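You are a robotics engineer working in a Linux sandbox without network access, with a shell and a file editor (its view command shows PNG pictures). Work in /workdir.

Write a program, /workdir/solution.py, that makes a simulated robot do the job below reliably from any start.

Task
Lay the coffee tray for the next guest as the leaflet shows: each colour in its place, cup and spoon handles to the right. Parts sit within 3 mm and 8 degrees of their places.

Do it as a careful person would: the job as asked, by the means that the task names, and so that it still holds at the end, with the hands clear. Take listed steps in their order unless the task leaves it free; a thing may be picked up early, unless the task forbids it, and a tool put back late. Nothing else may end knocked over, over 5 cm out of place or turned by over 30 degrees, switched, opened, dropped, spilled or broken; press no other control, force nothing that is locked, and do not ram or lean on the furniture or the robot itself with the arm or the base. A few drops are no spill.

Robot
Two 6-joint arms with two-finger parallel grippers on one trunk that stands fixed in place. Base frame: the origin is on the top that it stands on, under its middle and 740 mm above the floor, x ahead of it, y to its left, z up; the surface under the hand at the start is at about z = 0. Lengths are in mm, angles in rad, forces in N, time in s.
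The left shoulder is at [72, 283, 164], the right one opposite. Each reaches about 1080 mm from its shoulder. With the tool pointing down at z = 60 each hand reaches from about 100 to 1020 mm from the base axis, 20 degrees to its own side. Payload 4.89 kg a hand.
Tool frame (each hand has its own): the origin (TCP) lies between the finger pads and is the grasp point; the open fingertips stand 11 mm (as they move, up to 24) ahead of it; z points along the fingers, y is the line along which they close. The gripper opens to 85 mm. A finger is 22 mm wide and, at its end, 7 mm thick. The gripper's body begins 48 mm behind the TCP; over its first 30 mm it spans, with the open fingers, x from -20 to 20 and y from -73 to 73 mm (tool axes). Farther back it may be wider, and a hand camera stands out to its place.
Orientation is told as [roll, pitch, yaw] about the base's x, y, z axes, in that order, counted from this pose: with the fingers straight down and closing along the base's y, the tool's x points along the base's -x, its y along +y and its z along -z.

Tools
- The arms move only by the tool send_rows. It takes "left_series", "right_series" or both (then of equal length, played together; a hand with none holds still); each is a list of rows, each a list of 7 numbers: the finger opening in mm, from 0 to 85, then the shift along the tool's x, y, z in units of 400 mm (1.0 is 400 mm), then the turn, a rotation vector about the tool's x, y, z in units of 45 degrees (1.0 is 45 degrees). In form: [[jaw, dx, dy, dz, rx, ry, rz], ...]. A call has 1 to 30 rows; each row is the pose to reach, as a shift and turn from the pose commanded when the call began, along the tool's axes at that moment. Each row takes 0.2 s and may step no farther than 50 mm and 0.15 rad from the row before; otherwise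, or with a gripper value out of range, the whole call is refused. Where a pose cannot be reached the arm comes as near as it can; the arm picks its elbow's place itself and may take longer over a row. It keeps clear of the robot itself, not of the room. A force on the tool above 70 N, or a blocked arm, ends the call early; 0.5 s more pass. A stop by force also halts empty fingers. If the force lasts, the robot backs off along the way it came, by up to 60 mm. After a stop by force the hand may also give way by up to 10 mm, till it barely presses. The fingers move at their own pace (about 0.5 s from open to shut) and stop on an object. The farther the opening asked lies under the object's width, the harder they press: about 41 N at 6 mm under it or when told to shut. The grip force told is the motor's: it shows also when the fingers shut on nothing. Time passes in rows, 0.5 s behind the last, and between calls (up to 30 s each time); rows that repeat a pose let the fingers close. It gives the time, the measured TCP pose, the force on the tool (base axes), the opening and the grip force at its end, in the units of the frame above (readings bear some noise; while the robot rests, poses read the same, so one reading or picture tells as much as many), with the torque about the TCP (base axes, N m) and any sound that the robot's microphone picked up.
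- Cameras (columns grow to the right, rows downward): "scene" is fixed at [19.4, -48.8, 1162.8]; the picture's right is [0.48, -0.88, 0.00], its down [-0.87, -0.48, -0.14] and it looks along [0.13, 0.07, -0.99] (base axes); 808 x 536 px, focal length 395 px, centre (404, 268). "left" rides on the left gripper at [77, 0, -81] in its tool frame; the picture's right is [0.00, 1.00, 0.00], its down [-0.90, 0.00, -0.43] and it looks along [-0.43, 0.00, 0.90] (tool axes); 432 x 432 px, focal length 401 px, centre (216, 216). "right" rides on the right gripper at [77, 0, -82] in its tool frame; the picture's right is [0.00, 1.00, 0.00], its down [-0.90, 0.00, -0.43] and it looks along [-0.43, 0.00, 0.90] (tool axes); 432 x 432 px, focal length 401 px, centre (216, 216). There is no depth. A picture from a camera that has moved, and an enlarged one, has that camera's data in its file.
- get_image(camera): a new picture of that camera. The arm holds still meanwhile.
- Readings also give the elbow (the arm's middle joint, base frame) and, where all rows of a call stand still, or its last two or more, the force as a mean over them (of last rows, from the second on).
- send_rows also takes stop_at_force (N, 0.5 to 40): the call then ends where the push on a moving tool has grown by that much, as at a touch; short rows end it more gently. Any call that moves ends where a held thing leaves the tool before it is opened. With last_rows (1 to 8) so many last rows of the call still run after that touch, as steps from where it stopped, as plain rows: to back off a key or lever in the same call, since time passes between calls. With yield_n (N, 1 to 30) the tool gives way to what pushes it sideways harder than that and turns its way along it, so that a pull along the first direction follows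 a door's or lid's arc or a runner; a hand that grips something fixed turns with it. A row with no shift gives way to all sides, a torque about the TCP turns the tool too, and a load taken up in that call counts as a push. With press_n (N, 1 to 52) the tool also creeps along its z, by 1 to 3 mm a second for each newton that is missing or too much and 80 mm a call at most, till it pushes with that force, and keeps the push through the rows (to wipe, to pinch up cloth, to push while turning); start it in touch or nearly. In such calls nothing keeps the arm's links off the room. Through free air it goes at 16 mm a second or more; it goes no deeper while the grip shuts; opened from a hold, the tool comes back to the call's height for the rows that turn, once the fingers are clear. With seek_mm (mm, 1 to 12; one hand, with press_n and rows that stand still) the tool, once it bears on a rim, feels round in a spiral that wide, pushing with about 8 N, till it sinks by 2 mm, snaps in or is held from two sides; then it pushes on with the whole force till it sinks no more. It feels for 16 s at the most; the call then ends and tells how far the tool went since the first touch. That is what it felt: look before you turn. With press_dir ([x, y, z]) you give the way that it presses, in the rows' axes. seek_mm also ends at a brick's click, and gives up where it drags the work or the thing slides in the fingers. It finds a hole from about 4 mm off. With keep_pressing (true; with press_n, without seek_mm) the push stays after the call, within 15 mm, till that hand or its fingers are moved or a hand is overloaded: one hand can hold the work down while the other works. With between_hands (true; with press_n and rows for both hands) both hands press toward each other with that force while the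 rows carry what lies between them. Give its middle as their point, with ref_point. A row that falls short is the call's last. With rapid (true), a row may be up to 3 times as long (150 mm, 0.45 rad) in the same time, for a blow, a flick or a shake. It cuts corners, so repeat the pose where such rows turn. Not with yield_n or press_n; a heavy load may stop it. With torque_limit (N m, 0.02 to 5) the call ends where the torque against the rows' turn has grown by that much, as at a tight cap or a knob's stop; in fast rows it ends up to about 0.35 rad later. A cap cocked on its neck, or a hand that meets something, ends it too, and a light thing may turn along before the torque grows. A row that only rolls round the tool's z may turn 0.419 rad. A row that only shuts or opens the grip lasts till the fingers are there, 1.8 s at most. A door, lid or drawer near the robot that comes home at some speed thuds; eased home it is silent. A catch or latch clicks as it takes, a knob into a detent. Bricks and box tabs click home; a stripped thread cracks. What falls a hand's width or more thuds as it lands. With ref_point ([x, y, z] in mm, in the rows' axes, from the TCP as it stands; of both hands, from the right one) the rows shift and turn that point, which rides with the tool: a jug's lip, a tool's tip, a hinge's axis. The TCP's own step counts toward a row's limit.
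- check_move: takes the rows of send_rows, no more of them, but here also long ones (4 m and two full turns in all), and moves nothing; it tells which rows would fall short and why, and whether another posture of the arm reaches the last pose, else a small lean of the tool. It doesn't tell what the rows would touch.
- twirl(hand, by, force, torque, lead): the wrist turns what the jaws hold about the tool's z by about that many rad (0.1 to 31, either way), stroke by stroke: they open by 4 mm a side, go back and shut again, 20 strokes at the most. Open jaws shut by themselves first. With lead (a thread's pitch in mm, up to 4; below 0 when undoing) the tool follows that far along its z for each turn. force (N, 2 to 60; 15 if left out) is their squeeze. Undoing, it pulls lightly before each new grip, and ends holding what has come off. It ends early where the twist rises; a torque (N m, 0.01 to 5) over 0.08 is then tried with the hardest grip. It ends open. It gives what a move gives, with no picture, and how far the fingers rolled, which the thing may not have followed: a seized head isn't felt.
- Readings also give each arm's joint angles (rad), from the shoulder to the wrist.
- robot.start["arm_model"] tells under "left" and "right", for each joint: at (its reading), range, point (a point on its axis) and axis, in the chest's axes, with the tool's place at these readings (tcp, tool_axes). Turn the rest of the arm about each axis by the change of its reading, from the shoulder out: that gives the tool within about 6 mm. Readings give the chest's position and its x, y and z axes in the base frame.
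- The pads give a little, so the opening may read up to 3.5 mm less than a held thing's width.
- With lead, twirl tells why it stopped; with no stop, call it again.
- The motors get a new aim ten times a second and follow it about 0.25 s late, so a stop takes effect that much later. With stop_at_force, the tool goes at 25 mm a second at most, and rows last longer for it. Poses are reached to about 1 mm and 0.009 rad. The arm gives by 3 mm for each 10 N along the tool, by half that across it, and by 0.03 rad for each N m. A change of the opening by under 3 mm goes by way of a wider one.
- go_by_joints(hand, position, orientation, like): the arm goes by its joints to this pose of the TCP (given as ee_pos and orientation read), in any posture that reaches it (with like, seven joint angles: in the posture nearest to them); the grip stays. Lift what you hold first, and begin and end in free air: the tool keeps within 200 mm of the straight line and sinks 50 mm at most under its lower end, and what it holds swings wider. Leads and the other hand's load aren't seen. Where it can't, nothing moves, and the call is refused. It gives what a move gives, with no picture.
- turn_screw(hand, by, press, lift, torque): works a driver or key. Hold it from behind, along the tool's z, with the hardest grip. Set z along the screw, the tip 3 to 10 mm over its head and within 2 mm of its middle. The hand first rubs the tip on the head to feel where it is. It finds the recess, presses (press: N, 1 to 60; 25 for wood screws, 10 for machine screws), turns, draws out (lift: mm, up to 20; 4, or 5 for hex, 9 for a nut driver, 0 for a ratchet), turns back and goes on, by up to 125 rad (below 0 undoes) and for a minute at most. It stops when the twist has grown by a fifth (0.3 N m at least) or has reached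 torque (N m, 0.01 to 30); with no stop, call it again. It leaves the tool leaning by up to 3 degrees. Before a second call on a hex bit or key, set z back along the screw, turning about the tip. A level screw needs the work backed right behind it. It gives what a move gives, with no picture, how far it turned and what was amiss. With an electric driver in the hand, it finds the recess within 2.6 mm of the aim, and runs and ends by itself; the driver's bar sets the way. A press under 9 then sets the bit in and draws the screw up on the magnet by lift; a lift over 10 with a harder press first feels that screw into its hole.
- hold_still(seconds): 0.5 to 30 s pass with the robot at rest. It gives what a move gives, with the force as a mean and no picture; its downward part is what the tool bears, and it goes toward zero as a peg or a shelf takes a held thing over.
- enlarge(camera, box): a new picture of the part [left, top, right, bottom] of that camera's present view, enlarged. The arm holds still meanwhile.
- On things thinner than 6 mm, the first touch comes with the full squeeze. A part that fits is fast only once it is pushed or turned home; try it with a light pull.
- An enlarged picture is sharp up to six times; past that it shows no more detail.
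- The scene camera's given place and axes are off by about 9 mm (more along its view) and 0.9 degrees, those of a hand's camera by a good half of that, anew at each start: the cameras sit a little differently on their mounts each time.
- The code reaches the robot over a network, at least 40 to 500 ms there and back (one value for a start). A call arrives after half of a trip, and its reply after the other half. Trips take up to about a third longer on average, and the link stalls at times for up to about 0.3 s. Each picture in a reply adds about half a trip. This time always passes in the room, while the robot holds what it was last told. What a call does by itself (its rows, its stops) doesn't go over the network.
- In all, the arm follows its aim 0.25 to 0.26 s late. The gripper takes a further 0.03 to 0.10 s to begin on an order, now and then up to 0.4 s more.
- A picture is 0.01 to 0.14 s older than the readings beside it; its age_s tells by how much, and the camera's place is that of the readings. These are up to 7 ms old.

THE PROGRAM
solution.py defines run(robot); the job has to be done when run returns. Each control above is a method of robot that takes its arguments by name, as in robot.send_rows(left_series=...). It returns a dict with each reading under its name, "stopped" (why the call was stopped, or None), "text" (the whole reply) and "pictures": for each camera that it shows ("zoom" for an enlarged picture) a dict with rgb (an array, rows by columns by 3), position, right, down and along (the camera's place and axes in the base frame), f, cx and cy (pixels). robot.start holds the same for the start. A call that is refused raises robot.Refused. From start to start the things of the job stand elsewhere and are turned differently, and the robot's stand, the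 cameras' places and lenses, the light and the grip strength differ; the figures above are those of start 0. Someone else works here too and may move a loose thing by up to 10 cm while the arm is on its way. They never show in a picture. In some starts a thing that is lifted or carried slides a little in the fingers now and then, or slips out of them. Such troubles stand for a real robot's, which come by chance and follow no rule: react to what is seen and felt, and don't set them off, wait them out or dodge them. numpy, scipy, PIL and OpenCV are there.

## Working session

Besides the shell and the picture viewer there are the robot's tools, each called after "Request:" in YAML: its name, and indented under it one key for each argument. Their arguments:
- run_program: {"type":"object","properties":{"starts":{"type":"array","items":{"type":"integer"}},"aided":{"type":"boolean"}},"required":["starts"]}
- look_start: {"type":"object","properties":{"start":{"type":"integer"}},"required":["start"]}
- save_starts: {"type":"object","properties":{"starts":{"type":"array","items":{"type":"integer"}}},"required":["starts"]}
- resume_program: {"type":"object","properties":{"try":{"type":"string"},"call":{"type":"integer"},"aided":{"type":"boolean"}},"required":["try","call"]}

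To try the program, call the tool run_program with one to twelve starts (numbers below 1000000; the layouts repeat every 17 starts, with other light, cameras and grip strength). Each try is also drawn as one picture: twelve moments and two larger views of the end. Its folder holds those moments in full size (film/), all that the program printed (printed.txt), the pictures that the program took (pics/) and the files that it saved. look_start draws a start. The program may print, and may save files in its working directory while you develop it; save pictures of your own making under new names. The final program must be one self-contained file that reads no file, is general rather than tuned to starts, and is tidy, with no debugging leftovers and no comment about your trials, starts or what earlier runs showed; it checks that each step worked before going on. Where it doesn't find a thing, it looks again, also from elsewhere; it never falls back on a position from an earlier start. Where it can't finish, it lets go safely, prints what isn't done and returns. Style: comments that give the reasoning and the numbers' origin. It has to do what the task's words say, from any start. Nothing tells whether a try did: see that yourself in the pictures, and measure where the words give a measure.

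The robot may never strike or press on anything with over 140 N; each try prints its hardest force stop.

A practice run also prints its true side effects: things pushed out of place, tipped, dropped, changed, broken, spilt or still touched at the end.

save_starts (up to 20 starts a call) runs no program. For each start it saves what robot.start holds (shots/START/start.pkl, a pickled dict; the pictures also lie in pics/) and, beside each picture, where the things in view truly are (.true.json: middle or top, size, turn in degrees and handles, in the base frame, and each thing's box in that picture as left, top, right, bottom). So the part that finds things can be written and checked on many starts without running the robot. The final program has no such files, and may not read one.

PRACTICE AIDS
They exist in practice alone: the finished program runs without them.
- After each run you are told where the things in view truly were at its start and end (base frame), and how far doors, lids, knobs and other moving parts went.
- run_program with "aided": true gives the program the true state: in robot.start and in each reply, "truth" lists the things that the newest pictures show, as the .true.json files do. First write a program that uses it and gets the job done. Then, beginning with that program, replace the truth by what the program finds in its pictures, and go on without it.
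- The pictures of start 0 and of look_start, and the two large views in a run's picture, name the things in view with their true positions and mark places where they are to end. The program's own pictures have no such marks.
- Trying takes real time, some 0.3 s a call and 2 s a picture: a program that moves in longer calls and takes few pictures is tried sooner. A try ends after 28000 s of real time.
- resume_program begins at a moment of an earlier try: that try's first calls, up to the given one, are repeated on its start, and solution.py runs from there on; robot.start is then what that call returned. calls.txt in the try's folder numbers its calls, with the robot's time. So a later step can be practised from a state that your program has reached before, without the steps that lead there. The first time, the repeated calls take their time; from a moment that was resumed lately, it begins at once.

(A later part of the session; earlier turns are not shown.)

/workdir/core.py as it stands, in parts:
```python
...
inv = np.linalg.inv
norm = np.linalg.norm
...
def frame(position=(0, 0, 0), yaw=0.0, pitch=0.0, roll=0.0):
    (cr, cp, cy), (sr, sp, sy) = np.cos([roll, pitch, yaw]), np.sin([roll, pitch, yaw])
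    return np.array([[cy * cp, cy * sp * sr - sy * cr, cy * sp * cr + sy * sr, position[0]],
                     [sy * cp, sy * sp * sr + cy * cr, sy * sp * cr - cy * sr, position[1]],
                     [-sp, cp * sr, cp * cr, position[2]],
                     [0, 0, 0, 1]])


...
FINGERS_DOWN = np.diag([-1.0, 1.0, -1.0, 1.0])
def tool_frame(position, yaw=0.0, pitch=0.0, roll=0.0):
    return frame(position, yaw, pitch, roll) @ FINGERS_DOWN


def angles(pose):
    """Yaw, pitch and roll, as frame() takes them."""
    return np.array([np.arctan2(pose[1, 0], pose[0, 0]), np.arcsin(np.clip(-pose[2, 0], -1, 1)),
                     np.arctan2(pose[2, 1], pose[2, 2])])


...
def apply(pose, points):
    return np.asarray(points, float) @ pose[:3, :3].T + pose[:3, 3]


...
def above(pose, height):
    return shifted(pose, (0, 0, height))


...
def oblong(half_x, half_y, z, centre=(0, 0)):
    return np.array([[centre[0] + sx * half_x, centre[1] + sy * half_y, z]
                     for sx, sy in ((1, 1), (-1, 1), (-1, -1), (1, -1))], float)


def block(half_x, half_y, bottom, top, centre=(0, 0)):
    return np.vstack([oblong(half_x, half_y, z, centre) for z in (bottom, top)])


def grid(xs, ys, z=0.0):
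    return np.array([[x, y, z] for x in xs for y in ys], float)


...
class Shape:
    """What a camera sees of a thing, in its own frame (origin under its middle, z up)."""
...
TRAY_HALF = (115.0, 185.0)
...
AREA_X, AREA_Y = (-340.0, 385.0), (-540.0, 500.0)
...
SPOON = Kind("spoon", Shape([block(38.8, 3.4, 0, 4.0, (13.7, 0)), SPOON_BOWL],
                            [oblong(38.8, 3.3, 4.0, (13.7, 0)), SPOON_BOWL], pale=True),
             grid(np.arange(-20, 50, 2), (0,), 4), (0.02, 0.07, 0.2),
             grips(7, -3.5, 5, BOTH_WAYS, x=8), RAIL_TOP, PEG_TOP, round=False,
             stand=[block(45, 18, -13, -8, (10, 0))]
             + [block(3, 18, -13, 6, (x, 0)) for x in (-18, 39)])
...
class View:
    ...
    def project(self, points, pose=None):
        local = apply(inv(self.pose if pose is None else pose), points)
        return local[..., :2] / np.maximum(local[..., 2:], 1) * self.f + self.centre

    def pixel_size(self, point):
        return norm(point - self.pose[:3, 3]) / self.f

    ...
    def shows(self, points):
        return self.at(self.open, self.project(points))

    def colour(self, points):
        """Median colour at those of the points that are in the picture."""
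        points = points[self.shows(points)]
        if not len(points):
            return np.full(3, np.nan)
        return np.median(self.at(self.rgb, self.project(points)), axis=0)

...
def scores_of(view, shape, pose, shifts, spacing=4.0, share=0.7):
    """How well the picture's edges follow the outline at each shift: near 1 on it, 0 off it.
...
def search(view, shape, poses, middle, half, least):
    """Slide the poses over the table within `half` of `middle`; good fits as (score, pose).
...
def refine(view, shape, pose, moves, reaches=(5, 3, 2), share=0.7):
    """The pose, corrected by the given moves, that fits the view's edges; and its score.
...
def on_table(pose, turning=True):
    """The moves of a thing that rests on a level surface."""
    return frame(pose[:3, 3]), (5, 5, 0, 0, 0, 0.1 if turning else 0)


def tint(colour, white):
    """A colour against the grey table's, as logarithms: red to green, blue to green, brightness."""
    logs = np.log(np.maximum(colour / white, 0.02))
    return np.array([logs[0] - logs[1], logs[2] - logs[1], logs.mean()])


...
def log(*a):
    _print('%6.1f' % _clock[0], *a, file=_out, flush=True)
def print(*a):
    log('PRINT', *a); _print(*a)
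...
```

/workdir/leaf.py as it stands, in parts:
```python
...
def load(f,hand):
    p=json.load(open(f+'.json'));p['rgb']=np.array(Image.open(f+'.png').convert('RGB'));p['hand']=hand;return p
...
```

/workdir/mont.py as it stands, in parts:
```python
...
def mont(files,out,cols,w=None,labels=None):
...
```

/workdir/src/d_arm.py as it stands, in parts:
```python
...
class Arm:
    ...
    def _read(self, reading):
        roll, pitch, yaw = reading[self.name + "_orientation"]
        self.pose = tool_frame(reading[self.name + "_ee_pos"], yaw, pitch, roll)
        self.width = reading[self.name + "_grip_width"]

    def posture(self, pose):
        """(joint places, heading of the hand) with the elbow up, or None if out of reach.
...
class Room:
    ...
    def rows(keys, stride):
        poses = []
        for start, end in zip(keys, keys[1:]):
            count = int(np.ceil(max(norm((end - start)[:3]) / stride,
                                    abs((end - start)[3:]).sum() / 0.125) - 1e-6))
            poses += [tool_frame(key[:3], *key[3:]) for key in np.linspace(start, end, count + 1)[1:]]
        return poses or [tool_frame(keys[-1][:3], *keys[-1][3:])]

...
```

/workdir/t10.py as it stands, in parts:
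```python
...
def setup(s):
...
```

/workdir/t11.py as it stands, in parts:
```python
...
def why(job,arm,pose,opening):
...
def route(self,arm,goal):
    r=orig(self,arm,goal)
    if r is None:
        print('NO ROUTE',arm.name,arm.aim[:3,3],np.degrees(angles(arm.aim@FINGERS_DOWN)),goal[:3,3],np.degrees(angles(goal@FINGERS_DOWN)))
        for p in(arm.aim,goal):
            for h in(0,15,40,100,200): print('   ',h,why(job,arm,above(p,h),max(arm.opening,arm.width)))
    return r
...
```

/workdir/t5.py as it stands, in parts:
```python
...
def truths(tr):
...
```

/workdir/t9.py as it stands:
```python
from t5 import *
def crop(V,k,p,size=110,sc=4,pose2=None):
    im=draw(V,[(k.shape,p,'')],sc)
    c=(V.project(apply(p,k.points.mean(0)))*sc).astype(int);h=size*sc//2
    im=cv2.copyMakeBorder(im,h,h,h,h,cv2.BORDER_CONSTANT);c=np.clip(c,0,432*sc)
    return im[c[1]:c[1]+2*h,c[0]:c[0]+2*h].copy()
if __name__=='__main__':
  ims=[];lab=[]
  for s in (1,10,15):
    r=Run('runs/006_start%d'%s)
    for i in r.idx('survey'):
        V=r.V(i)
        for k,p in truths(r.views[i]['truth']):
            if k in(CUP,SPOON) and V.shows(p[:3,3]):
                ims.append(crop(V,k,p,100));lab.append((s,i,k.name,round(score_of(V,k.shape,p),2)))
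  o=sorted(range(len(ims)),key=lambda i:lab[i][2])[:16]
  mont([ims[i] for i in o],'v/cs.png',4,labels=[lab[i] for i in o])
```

View /workdir/v/m.png

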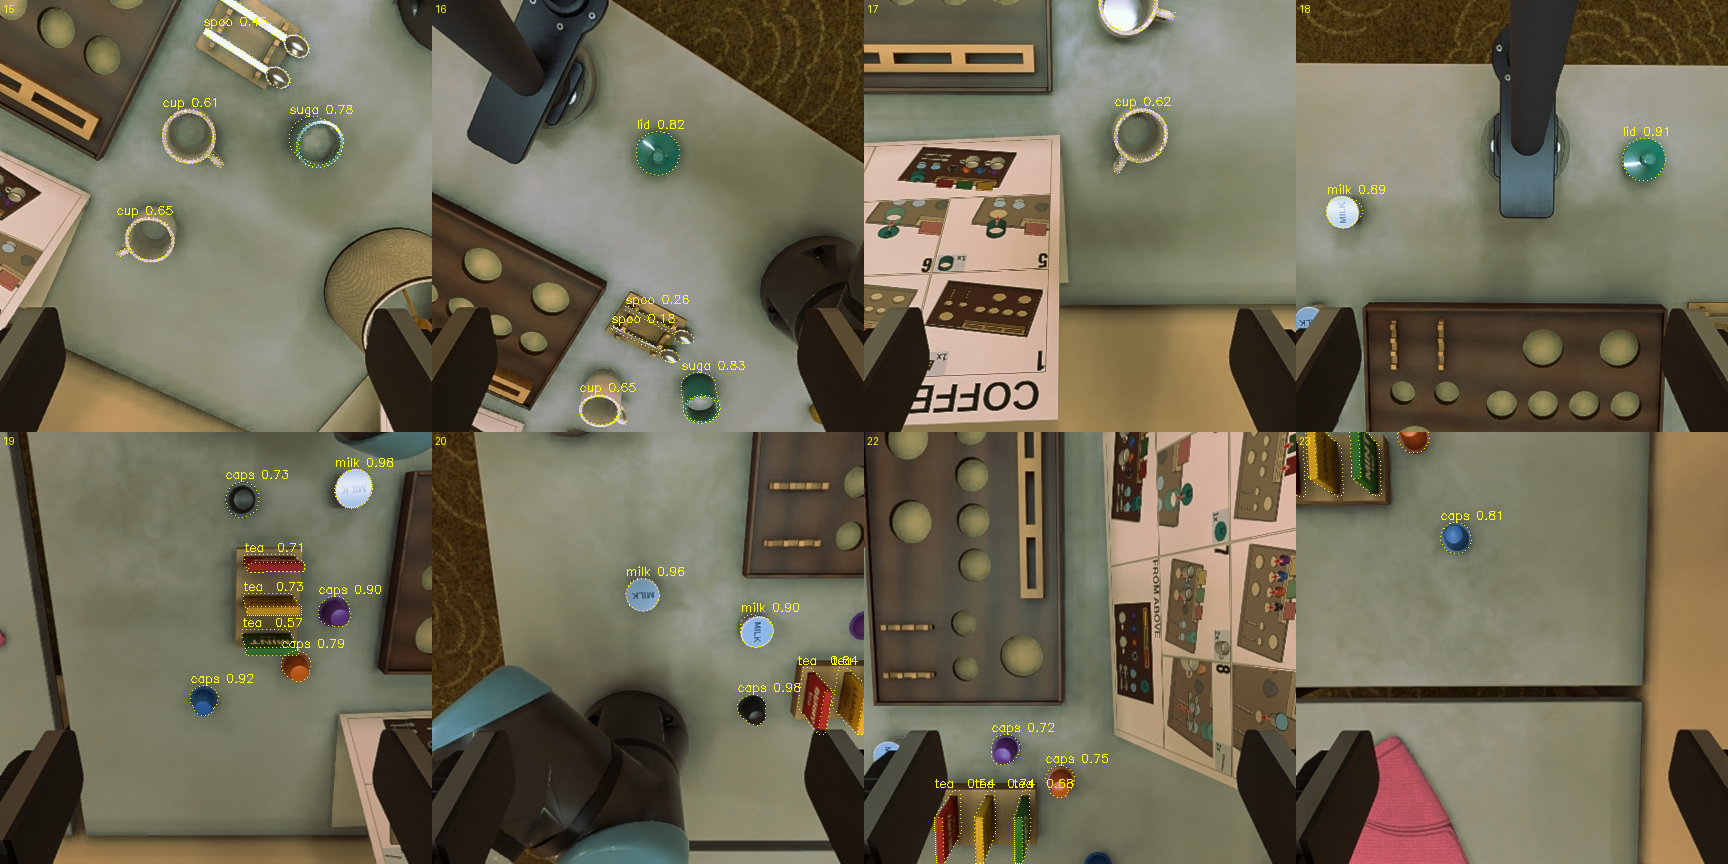

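```bash
cd /workdir && python3 - <<'E'
from t9 import *
import builtins
ims=[];lab=[]
for d in ['runs/009_start1']+['runs/006_start%d'%s for s in (1,9,10,15)]:
    r=Run(d)
    for i,v in enumerate(r.views):
        if not v['truth']: continue
        T=[t for t in truths(v['truth']) if t[0] is SPOON]
        if len(T)<2: continue
        V=r.V(i);c=(T[0][1][:3,3]+T[1][1][:3,3])/2
        if not V.shows(c): continue
        px=V.project(c).astype(int);h=int(75/V.pixel_size(c))
        im=cv2.copyMakeBorder(V.rgb.astype(np.uint8),h,h,h,h,cv2.BORDER_CONSTANT)[px[1]:px[1]+2*h,px[0]:px[0]+2*h]
        ims.append(cv2.resize(im,(400,400),interpolation=cv2.INTER_CUBIC));lab.append((d[5:],i,h))
builtins.print(len(ims))
mont(ims[:16],'v/m.png',4,labels=lab)
r=Run('runs/009_start1')
tr=r.views[15]['truth'];builtins.print(type(tr))
import json
builtins.print(json.load(open('shots/0/pics/000_scene.true.json')).keys())
builtins.print(set(t['name'] for s in range(17) for t in json.load(open('shots/%d/pics/000_scene.true.json'%s))['things']))
E
cat runs/009_start1/printed.txt | tail -20; ls runs runs/00[1-5]*/pics | head -120
```

```text
13
<class 'list'>
dict_keys(['time_s', 'things'])
{'coffee tray', 'milk pot', 'coffee capsule', 'leaflet', 'tea packet', 'sugar pot', 'lamp shade', 'sugar pot lid', 'espresso spoon', 'opal tube', 'espresso cup', 'shade finial'}
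Traceback (most recent call last):
  File "solution.py", line 1487, in run
    _real_run(_Proxy(robot))
    ~~~~~~~~~^^^^^^^^^^^^^^^
  File "solution.py", line 1436, in run
    job.survey(480)
    ~~~~~~~~~~^^^^^
  File "solution.py", line 1212, in survey
    self.use(arm)
    ~~~~~~~~^^^^^
  File "solution.py", line 980, in use
    self.park(self.arms[1 - self.arms.index(arm)])
    ~~~~~~~~~^^^^^^^^^^^^^^^^^^^^^^^^^^^^^^^^^^^^^
  File "solution.py", line 976, in park
    raise Mishap("the %s arm cannot get out of the way" % arm.name)
<run_path>.Mishap: the right arm cannot get out of the way

real 202 cpu 75 views 27
runs:
002_start1
003_start6
004_start6
005_start6
006_start1
006_start10
006_start15
006_start9
007_start0
008_start0
009_start1

runs/002_start1/pics:
000_left.json
000_left.png
000_right.json
000_right.png
000_scene.json
000_scene.png

runs/003_start6/pics:
000_left.json
000_left.png
000_right.json
000_right.png
000_scene.json
000_scene.png

runs/004_start6/pics:
000_left.json
000_left.png
000_right.json
000_right.png
000_scene.json
000_scene.png
001_zoom.json
001_zoom.png
002_zoom.json
002_zoom.png
006_left.json
006_left.png
007_zoom.json
007_zoom.png
008_zoom.json
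008_zoom.png
009_zoom.json
009_zoom.png
012_left.json
012_left.png
013_zoom.json
013_zoom.png

runs/005_start6/pics:
000_left.json
000_left.png
000_right.json
000_right.png
000_scene.json
000_scene.png
006_left.json
006_left.png
008_left.json
008_left.png
011_left.json
011_left.png
013_left.json
013_left.png
015_left.json
015_left.png
018_left.json
018_left.png
020_left.json
020_left.png
023_left.json
023_left.png
025_left.json
025_left.png
027_left.json
027_left.png
030_left.json
030_left.png
032_zoom.json
032_zoom.png
034_zoom.json
034_zoom.png
037_zoom.json
037_zoom.png
039_zoom.json
039_zoom.png
042_zoom.json
042_zoom.png
044_zoom.json
044_zoom.png
047_zoom.json
047_zoom.png
049_zoom.json
049_zoom.png
051_zoom.json
051_zoom.png
054_zoom.json
054_zoom.png
056_zoom.json
056_zoom.png
059_zoom.json
059_zoom.png
063_zoom.json
063_zoom.png
065_zoom.json
065_zoom.png
068_zoom.json
068_zoom.png
070_zoom.json
070_zoom.png
074_zoom.json
074_zoom.png
076_zoom.json
076_zoom.png
079_zoom.json
079_zoom.png
```

View /workdir/v/m.png

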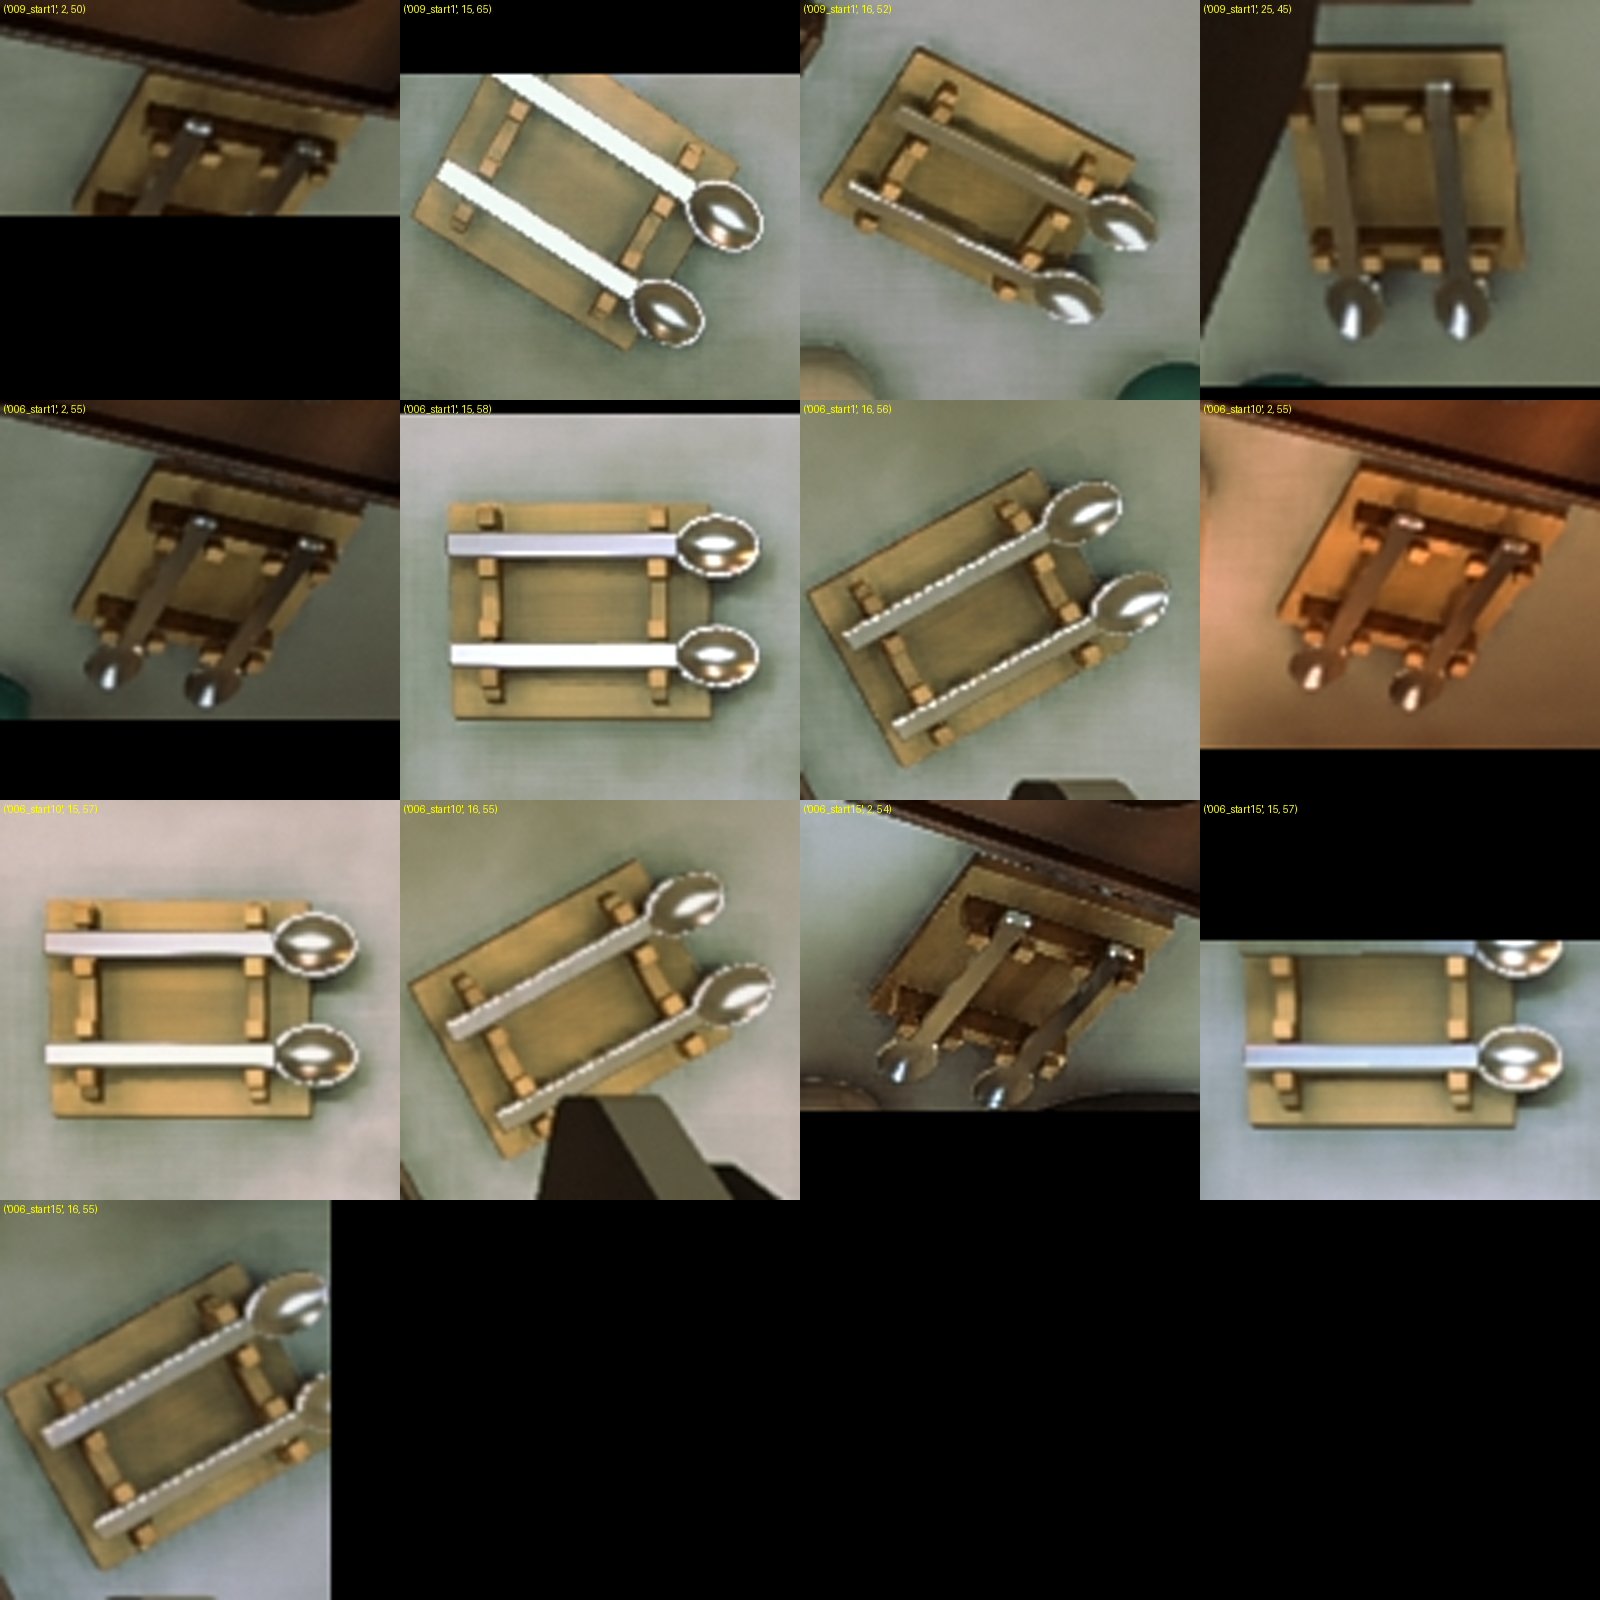

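```bash
cd /workdir && cat > t13.py <<'E'
from t10 import *
from builtins import print
src=open('t11.py').read().split("orig=Room")[0].split("core.log=lambda *a:None")[1];exec(src)
r=Run('runs/009_start1')
rb,job=setup(1)
last=[c for c in r.calls if 'right_ee_pos' in c[3]][-1][3]
for a in job.arms: a._read(last);a.aim=a.pose;print(a.name,a.pose[:3,3],np.degrees(angles(a.pose@FINGERS_DOWN)),a.posture(a.pose))
arm=job.arms[1]
print(why(job,arm,arm.pose,85))
for turn in arm.outward*np.array([1.25,1.0,0.7]):
    pose = tool_frame(apply(frame(arm.base * (1, 1, 0), turn), (420, 0, 450)), turn)
    print(why(job,arm,pose,85), job.room.route(arm,pose) is not None)
    ends=[]
    for p in (arm.aim,pose):
        y,pi,ro=angles(p@FINGERS_DOWN);ends.append(np.r_[p[:3,3],arm.posture(p)[1],pi,ro])
    print(ends)
    for p in job.room.rows(np.array(ends),60)[::3]: print('   ',p[:3,3],why(job,arm,p,85))
E
python3 t13.py
```

```text
left [193.2 818.6 449.3] [72.02 -0.    0.4 ] (array([[198.07, 419.86, 163.9 ],
       [197.94, 341.77, 581.66],
       [ 66.99, 342.  , 581.66],
       [ 67.6 , 718.33, 691.08],
       [194.64, 718.12, 691.08],
       [194.81, 818.08, 691.29]]), np.float64(1.257))
right [ -27.8 -340.8  399. ] [149.83  19.71  -0.23] (array([[ -75.51, -445.51,  163.9 ],
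       [ -20.25, -738.13,  467.14],
       [ 108.49, -713.82,  467.14],
       [  44.  , -372.84,  649.35],
       [ -80.76, -396.39,  649.35],
       [ -98.84, -300.62,  626.82]]), np.float64(2.615))
[(142.6, 'own2', 30), (162.6, 'own1', 22)]
[(296.8, 'own2', 0), (308.2, 'rod2', 40)] False
[array([ -27.8 , -340.8 ,  399.  ,    2.62,    0.34,   -0.  ]), array([ 192.54, -818.47,  450.  ,   -1.25,   -0.  ,    0.  ])]
    [ -21.32 -354.85  400.5 ] [(134.2, 'own2', 30), (159.5, 'own1', 22)]
    [  -1.88 -397.    405.  ] unreachable
    [  17.56 -439.14  409.5 ] unreachable
    [  37.   -481.29  414.  ] unreachable
    [  56.45 -523.44  418.5 ] unreachable
    [  75.89 -565.59  423.  ] unreachable
    [  95.33 -607.74  427.5 ] [(211.2, 'own1', 22), (214.0, 'own2', 22)]
    [ 114.77 -649.88  432.  ] [(205.9, 'rod2', 40), (229.9, 'own2', 22)]
    [ 134.21 -692.03  436.5 ] [(218.7, 'rod2', 40), (253.6, 'own2', 22)]
    [ 153.65 -734.18  441.  ] [(245.6, 'rod2', 40), (281.2, 'own2', 30)]
    [ 173.09 -776.33  445.5 ] [(276.1, 'rod2', 40), (299.8, 'own2', 0)]
    [ 192.54 -818.47  450.  ] [(296.8, 'own2', 0), (308.2, 'rod2', 40)]
[(296.8, 'own2', 0), (299.9, 'rod2', 40)] False
[array([ -27.8 , -340.8 ,  399.  ,    2.62,    0.34,   -0.  ]), array([ 287.03, -773.32,  450.  ,   -1.  ,   -0.  ,    0.  ])]
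    [ -17.96 -354.32  400.59] [(134.3, 'own2', 30), (159.1, 'own1', 22)]
    [  11.55 -394.86  405.38] unreachable
    [  41.07 -435.41  410.16] unreachable
    [  70.58 -475.96  414.94] unreachable
    [ 100.1  -516.51  419.72] unreachable
    [ 129.61 -557.06  424.5 ] unreachable
    [ 159.13 -597.61  429.28] [(138.2, 'rod2', 40), (213.5, 'own2', 22)]
    [ 188.64 -638.16  434.06] [(161.1, 'rod2', 40), (236.0, 'own2', 22)]
    [ 218.16 -678.7   438.84] [(202.2, 'rod2', 40), (265.0, 'own2', 30)]
    [ 247.67 -719.25  443.62] [(244.7, 'rod2', 40), (300.5, 'own2', 0)]
    [ 277.19 -759.8   448.41] [(286.1, 'rod2', 40), (296.1, 'own2', 0)]
[(251.7, 'wall', 39), (296.8, 'own2', 0)] False
[array([ -27.8 , -340.8 ,  399.  ,    2.62,    0.34,   -0.  ]), array([ 381.33, -690.47,  450.  ,   -0.7 ,   -0.  ,    0.  ])]
    [ -14.16 -352.46  400.7 ] [(135.0, 'own2', 26), (158.9, 'own1', 22)]
    [  26.75 -387.42  405.8 ] unreachable
    [  67.66 -422.39  410.9 ] unreachable
    [ 108.58 -457.36  416.  ] unreachable
    [ 149.49 -492.32  421.1 ] unreachable
    [ 190.4  -527.29  426.2 ] [(58.0, 'rod2', 40), (196.8, 'own2', 22)]
    [ 231.32 -562.26  431.3 ] [(109.2, 'rod2', 40), (218.3, 'own2', 22)]
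    [ 272.23 -597.23  436.4 ] [(166.1, 'rod2', 40), (248.4, 'own2', 30)]
    [ 313.14 -632.19  441.5 ] [(218.2, 'rod2', 40), (284.4, 'own2', 30)]
    [ 354.06 -667.16  446.6 ] [(266.3, 'rod2', 40), (274.0, 'wall', 39)]
```

```bash
cd /workdir && cat > t14.py <<'E'
from t9 import *
from builtins import print
from scipy.optimize import minimize
D=[]
for d in ['runs/009_start1']+['runs/006_start%d'%s for s in (1,9,10,15)]:
    r=Run(d)
    for i,v in enumerate(r.views):
        if not v['truth']: continue
        T=[t for t in truths(v['truth']) if t[0] is SPOON]
        if len(T)<2: continue
        V=r.V(i);c=(T[0][1][:3,3]+T[1][1][:3,3])/2
        if V.shows(c): D.append((V,frame(c*(1,1,0),-np.pi/2),T,d,i))
def mk(p): return Shape([block(p[0],p[1],0,p[2],(p[3],0))],[oblong(p[4],p[5],p[6],(x,0)) for x in p[7:9]])
p0=np.array([46,37.5,5,10,2.5,32,16,-18.5,39.3])
def f(p): return -np.mean([scores_of(V,mk(p),P,grid((-1,0,1),(-1,0,1))).max() for V,P,*_ in D])
res=minimize(f,p0,method='Powell',options=dict(maxfev=600,xtol=.1));print(f(p0),res.fun,res.x)
U=Shape(SPOON.shape.hulls,[])
for V,P,T,d,i in D:
    print(d,i,'rest %.2f'%scores_of(V,mk(res.x),P,grid((-1,0,1),(-1,0,1))).max(),'pale',[round(float(scores_of(V,SPOON.shape,above(p,1),grid((-1,0,1),(-1,0,1))).max()),2) for k,p in T],'plain',[round(float(scores_of(V,U,above(p,1),grid((-1,0,1),(-1,0,1))).max()),2) for k,p in T],
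      tint(V.colour(apply(P,grid(np.arange(-5,26,5),(-6,0,6),5))),V.colour(apply(P,grid(np.arange(-30,60,5),(-60,60),0)))))
E
python3 t14.py
```

```text
-0.37689779441446586 -0.4584372734416088 [ 44.27  36.05   4.88   9.93   3.5   31.44  14.41 -19.2   38.61]
runs/009_start1 2 rest 0.54 pale [0.04, 0.15] plain [0.18, 0.35] [ 0.3  -0.54 -0.68]
runs/009_start1 15 rest 0.39 pale [0.41, 0.47] plain [0.85, 0.84] [ 0.11 -0.14 -0.04]
runs/009_start1 16 rest 0.51 pale [0.27, 0.25] plain [0.53, 0.58] [ 0.18 -0.54 -0.56]
runs/009_start1 25 rest 0.41 pale [-0.02, -0.01] plain [0.56, 0.58] [ 0.27 -0.45 -0.63]
runs/006_start1 2 rest 0.50 pale [-0.08, 0.04] plain [0.5, 0.57] [ 0.29 -0.47 -0.5 ]
runs/006_start1 15 rest 0.47 pale [0.46, 0.48] plain [0.76, 0.82] [ 0.13 -0.37 -0.38]
runs/006_start1 16 rest 0.47 pale [0.41, 0.34] plain [0.7, 0.56] [ 0.16 -0.3  -0.4 ]
runs/006_start10 2 rest 0.50 pale [0.08, 0.06] plain [0.41, 0.55] [ 0.23 -0.52 -0.38]
runs/006_start10 15 rest 0.47 pale [0.37, 0.45] plain [0.67, 0.79] [ 0.11 -0.47 -0.39]
runs/006_start10 16 rest 0.43 pale [0.5, 0.2] plain [0.66, 0.44] [ 0.16 -0.34 -0.26]
runs/006_start15 2 rest 0.37 pale [0.01, 0.39] plain [0.48, 0.48] [ 0.43 -0.57 -1.04]
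runs/006_start15 15 rest 0.51 pale [0.27, 0.52] plain [0.42, 0.75] [ 0.14 -0.49 -0.48]
runs/006_start15 16 rest 0.40 pale [0.43, 0.44] plain [0.61, 0.61] [ 0.17 -0.31 -0.43]
```

```bash
cd /workdir && cat > t15.py <<'E'
from t9 import *
from builtins import print
U=Shape(SPOON.shape.hulls,[])
for d in ['runs/009_start1']+['runs/006_start%d'%s for s in (9,10,15)]:
    r=Run(d)
    for i in r.idx('survey'):
        V=r.V(i);T=[p for k,p in truths(r.views[i]['truth']) if k is SPOON]
        cam=V.pose;mid=cam[:3,3]-cam[:3,2]*cam[2,3]/cam[2,2];tray=r.tray[r.views[i]['arm']]
        cells=grid(np.arange(-330,330,15),np.arange(-500,500,15));cells=apply(tray,cells[(abs(cells[:,:2])>TRAY_HALF).any(1)&(cells[:,0]<130)])
        white=V.colour(cells)
        for sc,p in search(V,U,[frame((0,0,13),-np.pi/2+a) for a in(-.12,-.06,0,.06,.12)],mid,(280,280),.33):
            loc=apply(inv(tray),p[:3,3])
            if (abs(loc[:2])<TRAY_HALF).all() or not(AREA_X[0]<loc[0]<AREA_X[1] and AREA_Y[0]<loc[1]<AREA_Y[1]): continue
            sc2,p=refine(V,U,p,on_table(p),(3,2));dd=min([norm(p[:2,3]-q[:2,3]) for q in T]+[999])
            if sc2>.42 or dd<8: print(d,i,'OK' if dd<8 else ' x','%.2f %.2f d%.1f'%(sc,sc2,dd),loc[:2].round(),tint(V.colour(apply(p,SPOON.patch)),white),tint(V.colour(apply(p,grid(np.arange(-5,30,3),(-12,-9,9,12),-8))),white))
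E
python3 t15.py
```

```text
runs/009_start1 15 OK 0.83 0.81 d0.3 [-64. 271.] [-0.02  0.16  0.66] [ 0.09 -0.16 -0.05]
runs/009_start1 15 OK 0.82 0.76 d2.6 [-100.  272.] [-0.02  0.16  0.66] [ 0.11 -0.14  0.05]
runs/009_start1 15  x 0.66 0.50 d498.8 [382. 497.] [ 0.13 -0.26 -0.47] [ 0.05 -0.14 -0.26]
runs/009_start1 15  x 0.60 0.45 d492.2 [384. 480.] [ 0.13 -0.26 -0.48] [ 0.05 -0.14 -0.26]
runs/009_start1 15  x 0.55 0.49 d263.5 [164. 136.] [0.16 0.04 0.3 ] [0.08 0.04 0.17]
runs/009_start1 15  x 0.51 0.45 d469.3 [380. 418.] [ 0.14 -0.28 -0.51] [ 0.06 -0.15 -0.27]
runs/009_start1 15  x 0.50 0.43 d460.9 [382. 394.] [ 0.14 -0.27 -0.5 ] [ 0.05 -0.14 -0.24]
runs/009_start1 16 OK 0.78 0.55 d2.1 [-98. 274.] [ 0.11 -0.23 -0.29] [ 0.16 -0.31 -0.19]
runs/009_start1 16 OK 0.58 0.28 d7.5 [-57. 266.] [ 0.15 -0.29 -0.3 ] [ 0.17 -0.42 -0.33]
runs/009_start1 16  x 0.47 0.57 d285.6 [-116.  -14.] [ 0.5  -0.34 -1.68] [ 0.1  -0.13 -0.43]
runs/009_start1 16  x 0.44 0.48 d251.8 [-116.   20.] [ 0.47 -0.34 -1.69] [ 0.1  -0.14 -0.44]
runs/009_start1 17  x 0.57 0.44 d999.0 [384. 240.] [ 0.22 -0.39 -1.09] [ 0.04 -0.27 -0.71]
runs/009_start1 17  x 0.56 0.51 d999.0 [384. 386.] [ 0.13 -0.4  -0.71] [ 0.04 -0.26 -0.42]
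runs/009_start1 17  x 0.55 0.48 d999.0 [384. 367.] [ 0.15 -0.4  -0.73] [ 0.02 -0.27 -0.45]
runs/009_start1 17  x 0.45 0.44 d999.0 [241.   3.] [-0.    0.02  0.03] [ 0.12 -0.11  0.  ]
runs/009_start1 17  x 0.45 0.45 d999.0 [343. -27.] [ 0.16 -0.02  0.26] [ 0.17 -0.02  0.26]
runs/009_start1 18  x 0.41 0.45 d422.0 [-116. -151.] [ 0.5  -0.32 -1.33] [ 0.09 -0.09 -0.41]
runs/009_start1 20  x 0.48 0.46 d629.8 [  15. -346.] [ 0.19 -0.29 -0.38] [ 0.95 -0.57 -0.93]
runs/009_start1 21  x 0.58 0.53 d587.8 [ -39. -312.] [ 0.7  -0.6  -0.74] [ 0.32 -0.17 -0.25]
runs/009_start1 21  x 0.48 0.47 d604.1 [ -29. -329.] [ 0.47 -0.37 -0.37] [ 0.41 -0.15 -0.48]
runs/009_start1 22  x 0.62 0.50 d403.7 [-120. -132.] [ 0.12 -0.03 -0.24] [-0.09 -0.24  0.13]
runs/009_start1 22  x 0.61 0.55 d457.0 [319.  86.] [0.12 0.1  0.65] [0.11 0.08 0.63]
runs/009_start1 22  x 0.61 0.42 d330.7 [175.  90.] [ 0.03 -0.01  0.27] [-0.08 -0.02  0.  ]
runs/009_start1 22  x 0.59 0.53 d654.3 [ -33. -379.] [ 1.06 -0.99 -1.45] [ 0.98  0.01 -0.47]
runs/009_start1 22  x 0.54 0.48 d625.0 [   7. -343.] [ 0.24 -1.45  0.04] [ 0.23 -0.92 -0.72]
runs/009_start1 22  x 0.53 0.42 d486.5 [ 184. -124.] [ 0.4  -0.2  -1.25] [-0.15  0.01 -0.07]
runs/009_start1 22  x 0.53 0.47 d529.0 [ 231. -139.] [ 0.1  -0.02  0.48] [ 0.18 -0.1   0.06]
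runs/009_start1 22  x 0.52 0.54 d272.6 [118. 107.] [ 0.07 -0.   -0.83] [-0.1   0.06 -0.16]
runs/009_start1 22  x 0.52 0.50 d286.2 [118.  84.] [ 0.09 -0.   -0.82] [-0.11  0.05 -0.15]
runs/009_start1 22  x 0.48 0.43 d265.0 [118. 120.] [ 0.09 -0.   -0.82] [-0.1   0.05 -0.18]
runs/009_start1 22  x 0.47 0.51 d626.6 [ -33. -349.] [ 1.3  -0.39 -1.31] [ 0.86 -0.05 -0.65]
runs/009_start1 22  x 0.47 0.42 d468.3 [319.  64.] [0.12 0.09 0.65] [-0.02  0.1   0.48]
runs/009_start1 22  x 0.46 0.44 d474.7 [239. -59.] [0.09 0.01 0.51] [ 0.15 -0.17 -0.22]
runs/009_start1 22  x 0.46 0.47 d553.4 [326. -82.] [0.12 0.03 0.57] [0.01 0.03 0.41]
runs/009_start1 22  x 0.46 0.51 d564.0 [ 243. -177.] [ 0.09 -0.03  0.46] [ 0.14 -0.13 -0.15]
runs/009_start1 22  x 0.45 0.49 d541.1 [ 231. -156.] [ 0.1  -0.02  0.47] [-0.1  -0.08 -0.14]
runs/009_start1 23  x 0.65 0.54 d618.6 [  83. -318.] [ 0.41 -0.41 -1.2 ] [ 0.05 -0.05 -0.47]
runs/009_start1 23  x 0.55 0.46 d594.2 [  -4. -314.] [ 0.33 -1.4  -0.21] [ 0.36 -0.89 -0.94]
runs/009_start1 23  x 0.38 0.44 d573.5 [  -5. -297.] [ 0.33 -1.44 -0.22] [ 0.25 -0.46 -0.69]
runs/009_start1 25 OK 0.69 0.52 d2.0 [-99. 273.] [ 0.13 -0.06 -0.73] [ 0.2  -0.37 -0.32]
runs/009_start1 25 OK 0.68 0.53 d2.0 [-63. 273.] [ 0.21 -0.21 -0.52] [ 0.26 -0.42 -0.59]
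runs/006_start10 15 OK 0.73 0.70 d2.1 [-64. 271.] [-0.05  0.03  0.33] [ 0.13 -0.4  -0.25]
runs/006_start10 15 OK 0.70 0.68 d1.7 [-100.  271.] [-0.02  0.09  0.25] [ 0.16 -0.47 -0.24]
runs/006_start10 15  x 0.65 0.56 d241.1 [148. 156.] [ 0.11 -0.07  0.07] [-0.13 -0.22 -0.47]
runs/006_start10 15  x 0.60 0.47 d250.3 [150. 139.] [ 0.15 -0.14 -0.58] [-0.12 -0.22 -0.47]
runs/006_start10 15  x 0.51 0.54 d262.2 [159. 131.] [ 0.43 -0.41 -1.4 ] [ 0.05 -0.21 -0.18]
runs/006_start10 15  x 0.48 0.43 d19.5 [-58. 252.] [ 0.05 -0.43 -0.71] [ 0.05 -0.14  0.12]
runs/006_start10 15  x 0.47 0.45 d256.8 [146. 125.] [ 0.1  -0.1   0.06] [-0.13 -0.21 -0.46]
runs/006_start10 15  x 0.46 0.46 d214.1 [138. 199.] [ 0.08 -0.2  -0.21] [ 0.04 -0.07 -0.03]
runs/006_start10 15  x 0.39 0.46 d445.5 [381. 239.] [-0.04 -0.25 -0.62] [-0.04 -0.22 -0.32]
runs/006_start10 16 OK 0.62 0.49 d0.9 [-98. 273.] [0.02 0.11 0.16] [ 0.14 -0.28 -0.18]
runs/006_start10 16  x 0.52 0.48 d142.4 [-117.  129.] [ 0.3  -0.28 -1.4 ] [ 0.01 -0.03 -0.22]
runs/006_start10 16 OK 0.41 0.31 d4.5 [-67. 269.] [ 0.08 -0.07  0.08] [ 0.16 -0.32 -0.22]
runs/006_start10 17  x 0.59 0.53 d435.0 [ 117. -124.] [ 0.22 -0.3  -0.88] [-0.  -0.1 -0.4]
runs/006_start10 17  x 0.51 0.47 d450.3 [ 162. -118.] [ 0.1  -0.08 -0.04] [0.   0.01 0.03]
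runs/006_start10 17  x 0.48 0.43 d443.0 [ 117. -137.] [ 0.2  -0.3  -0.85] [ 0.  -0.1 -0.4]
runs/006_start10 18  x 0.57 0.43 d404.4 [-116. -133.] [ 0.47 -0.39 -1.52] [ 0.03 -0.01 -0.26]
runs/006_start10 18  x 0.52 0.44 d271.9 [-116.    1.] [ 0.38 -0.31 -1.52] [ 0.04 -0.04 -0.26]
runs/006_start10 19  x 0.63 0.52 d757.0 [ 383. -337.] [ 0.16 -0.32 -0.71] [ 0.05 -0.19 -0.44]
runs/006_start10 19  x 0.60 0.53 d763.8 [ 383. -352.] [ 0.16 -0.29 -0.75] [ 0.06 -0.18 -0.45]
runs/006_start10 19  x 0.59 0.47 d590.3 [  63. -306.] [-0.78 -0.77 -0.65] [ 0.08 -0.31 -0.42]
runs/006_start10 19  x 0.55 0.44 d744.2 [ 383. -324.] [ 0.15 -0.31 -0.69] [ 0.06 -0.2  -0.42]
runs/006_start10 19  x 0.55 0.49 d608.1 [  80. -320.] [ 0.17 -0.33 -0.69] [-0.25 -0.32 -0.4 ]
runs/006_start10 20  x 0.65 0.45 d632.1 [  22. -354.] [ 0.43 -2.82 -1.89] [ 0.14 -1.   -0.38]
runs/006_start10 20  x 0.61 0.42 d626.6 [ -31. -354.] [ 1.61 -1.78 -2.19] [ 0.88 -0.19 -0.8 ]
runs/006_start10 20  x 0.56 0.51 d452.3 [319.  26.] [-0.02  0.09  0.25] [0.05 0.07 0.14]
runs/006_start10 20  x 0.51 0.49 d431.3 [215. -57.] [0.01 0.06 0.21] [ 0.2  -0.17 -0.34]
runs/006_start10 20  x 0.47 0.45 d415.6 [201. -48.] [ 0.28 -0.68 -1.06] [ 0.45 -0.38 -1.42]
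runs/006_start10 20  x 0.46 0.44 d471.5 [232. -97.] [ 0.09 -0.04  0.13] [ 0.12 -0.11 -0.13]
runs/006_start10 20  x 0.45 0.42 d443.0 [218. -71.] [0.02 0.04 0.2 ] [ 0.21 -0.09 -0.32]
runs/006_start10 20  x 0.45 0.47 d622.4 [  13. -345.] [ 0.07 -1.42 -0.32] [ 0.18 -0.45 -0.58]
runs/006_start10 20  x 0.44 0.48 d679.3 [ 385. -237.] [ 0.22 -0.32 -0.87] [ 0.08 -0.18 -0.47]
runs/006_start10 20  x 0.42 0.43 d391.1 [200. -20.] [ 0.39 -0.88 -0.81] [ 0.38 -0.21 -1.21]
runs/006_start15 15 OK 0.73 0.71 d0.6 [-63. 272.] [-0.09  0.06  0.17] [ 0.15 -0.38 -0.31]
runs/006_start15 15  x 0.54 0.43 d19.4 [-63. 253.] [-0.04  0.08  0.12] [ 0.14 -0.44 -0.36]
runs/006_start15 15  x 0.52 0.45 d256.6 [161. 155.] [ 0.13 -0.07  0.02] [ 0.06 -0.05  0.03]
runs/006_start15 15  x 0.50 0.48 d456.9 [384. 191.] [ 0.16 -0.49 -1.18] [ 0.09 -0.43 -0.81]
runs/006_start15 15  x 0.42 0.43 d113.9 [-29. 380.] [-0.07 -0.17 -0.38] [-0.01 -0.07 -0.15]
runs/006_start15 16 OK 0.75 0.79 d2.1 [-99. 273.] [0.06 0.04 0.1 ] [ 0.18 -0.32 -0.3 ]
runs/006_start15 16 OK 0.38 0.26 d3.3 [-67. 273.] [ 0.12 -0.01  0.07] [ 0.16 -0.34 -0.25]
runs/006_start15 17  x 0.56 0.48 d552.1 [ 218. -201.] [ 0.17 -0.02  0.34] [ 0.19 -0.34 -0.5 ]
runs/006_start15 17  x 0.55 0.56 d537.1 [ 222. -182.] [ 0.17 -0.02  0.33] [ 0.18 -0.07  0.1 ]
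runs/006_start15 17  x 0.55 0.50 d479.4 [ 197. -129.] [ 0.12 -0.8  -0.93] [ 0.15 -0.11 -0.17]
runs/006_start15 17  x 0.52 0.51 d452.4 [ 163. -118.] [ 0.22 -0.34 -0.99] [-0.05 -0.1  -0.3 ]
runs/006_start15 17  x 0.52 0.44 d557.2 [ 313. -140.] [ 0.19 -0.05  0.27] [ 0.13 -0.04  0.13]
runs/006_start15 17  x 0.52 0.43 d236.1 [-115.   35.] [ 0.17 -0.21 -0.45] [ 0.08 -0.1  -0.24]
runs/006_start15 17  x 0.51 0.43 d249.5 [-115.   23.] [ 0.2  -0.22 -0.48] [ 0.11 -0.13 -0.33]
runs/006_start15 17  x 0.50 0.50 d508.5 [ 210. -154.] [ 0.17 -0.02  0.33] [ 0.24 -0.19 -0.22]
runs/006_start15 17  x 0.47 0.46 d439.9 [ 156. -109.] [ 0.2  -0.05  0.16] [-0.05 -0.08 -0.2 ]
runs/006_start15 17  x 0.46 0.53 d521.3 [ 208. -171.] [ 0.17 -0.02  0.33] [ 0.15 -0.11 -0.16]
runs/006_start15 17  x 0.43 0.42 d600.7 [ 276. -227.] [ 0.22 -0.22 -0.14] [ 0.16 -0.08  0.1 ]
runs/006_start15 17  x 0.42 0.46 d452.6 [225. -78.] [ 0.18 -0.03  0.32] [ 0.21 -0.16 -0.34]
runs/006_start15 18  x 0.59 0.43 d494.6 [ 155. -170.] [ 0.09 -0.07  0.03] [ 0.04 -0.01  0.03]
runs/006_start15 18  x 0.52 0.47 d481.1 [ 155. -157.] [ 0.1  -0.1  -0.08] [-0.1  -0.05 -0.26]
runs/006_start15 18  x 0.41 0.44 d613.2 [ -97. -340.] [-0.02  0.04  0.05] [-0.02  0.05  0.06]
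runs/006_start15 19  x 0.65 0.55 d325.2 [-115.  -52.] [ 0.42 -0.26 -1.58] [ 0.05 -0.07 -0.4 ]
runs/006_start15 19  x 0.65 0.46 d404.1 [-115. -133.] [ 0.49 -0.33 -1.38] [ 0.05 -0.06 -0.49]
runs/006_start15 19  x 0.61 0.55 d340.9 [-115.  -67.] [ 0.42 -0.26 -1.58] [ 0.07 -0.11 -0.64]
runs/006_start15 19  x 0.56 0.56 d616.8 [ -42. -344.] [ 0.27 -0.53 -0.49] [-0.05 -0.02 -0.04]
runs/006_start15 19  x 0.51 0.57 d356.0 [-115.  -83.] [ 0.45 -0.3  -1.46] [ 0.08 -0.12 -0.62]
runs/006_start15 19  x 0.50 0.48 d618.9 [ -29. -346.] [ 0.13 -0.3  -0.09] [-0.04 -0.24 -0.23]
runs/006_start15 19  x 0.45 0.43 d391.0 [-115. -119.] [ 0.47 -0.33 -1.38] [ 0.05 -0.06 -0.48]
runs/006_start15 19  x 0.44 0.42 d378.3 [-115. -106.] [ 0.49 -0.33 -1.38] [ 0.06 -0.08 -0.52]
runs/006_start15 19  x 0.36 0.42 d589.8 [ -29. -317.] [ 0.17 -0.3  -0.1 ] [ 0.11 -0.28 -0.5 ]
```

```bash
cd /workdir && head -30 runs/009_start1/calls.txt | cut -c1-150; tail -3 runs/009_start1/calls.txt | cut -c1-150; python3 -c "
import pickle
L=pickle.load(open('runs/009_start1/log.pkl','rb'));print([(c[0],c[1]) for c in L['calls'][:12]],L['calls'][-1][:2]);print(L['calls'][0][3]['text'])"
```

```text
1 1.5 s send_rows
2 3.2 s send_rows
3 8.5 s send_rows
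4 11.6 s send_rows
5 11.8 s get_image
6 20.9 s send_rows
7 21.1 s get_image
8 24.7 s send_rows
9 24.9 s get_image
10 28.1 s send_rows
11 28.4 s get_image
12 32.9 s send_rows
13 33.1 s get_image
14 35.3 s send_rows
15 35.5 s get_image
16 39.5 s send_rows
17 39.7 s get_image
18 42.8 s send_rows
19 43.1 s get_image
20 45.1 s enlarge
21 50.1 s send_rows
22 55.8 s send_rows
23 56.0 s get_image
24 59.4 s send_rows
25 59.7 s get_image
26 62.8 s send_rows
27 63.1 s get_image
28 67.5 s send_rows
29 67.7 s get_image
30 69.9 s send_rows
56 167.9 s get_image
57 174.5 s send_rows
58 174.7 s get_image
[(1, 'send_rows'), (2, 'send_rows'), (3, 'send_rows'), (4, 'send_rows'), (5, 'get_image'), (6, 'send_rows'), (7, 'get_image'), (8, 'send_rows'), (9, 'get_image'), (10, 'send_rows'), (11, 'get_image'), (12, 'send_rows')] (58, 'get_image')
clock: 1.5
left_ee_pos: [497.1, 75.7, 400.5]
left_orientation: [0.0, -0.002, 0.0]
left_wrist_force: [-0.2, 0.8, -1.2]
left_moment: [0.0, -0.01, -0.01]
left_grip_width: 85.0
left_finger_force: 0.0
left_joint angles: [0.424, 0.122, 0.0, 1.304, 1.428, 1.571, 0.422]
left_elbow: [103.4, 392.3, 585.8]
right_ee_pos: [627.9, -465.5, 276.2]
right_orientation: [0.0, 0.0, -0.002]
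right_wrist_force: [-0.7, -0.5, -0.2]
right_moment: [0.01, -0.04, -0.01]
right_grip_width: 85.1
right_finger_force: 0.1
right_joint angles: [-0.318, 0.159, 0.0, 1.58, 1.738, 1.571, -0.316]
right_elbow: [126.5, -435.8, 586.4]
left joints allow a turn about the tool's z of: [3.491, -2.618]
chest position: [0.1, 0.1, 163.9]
chest axes: [[1.0, 0.0, 0.0], [0.0, 1.0, 0.0], [0.0, 0.0, 1.0]]
```

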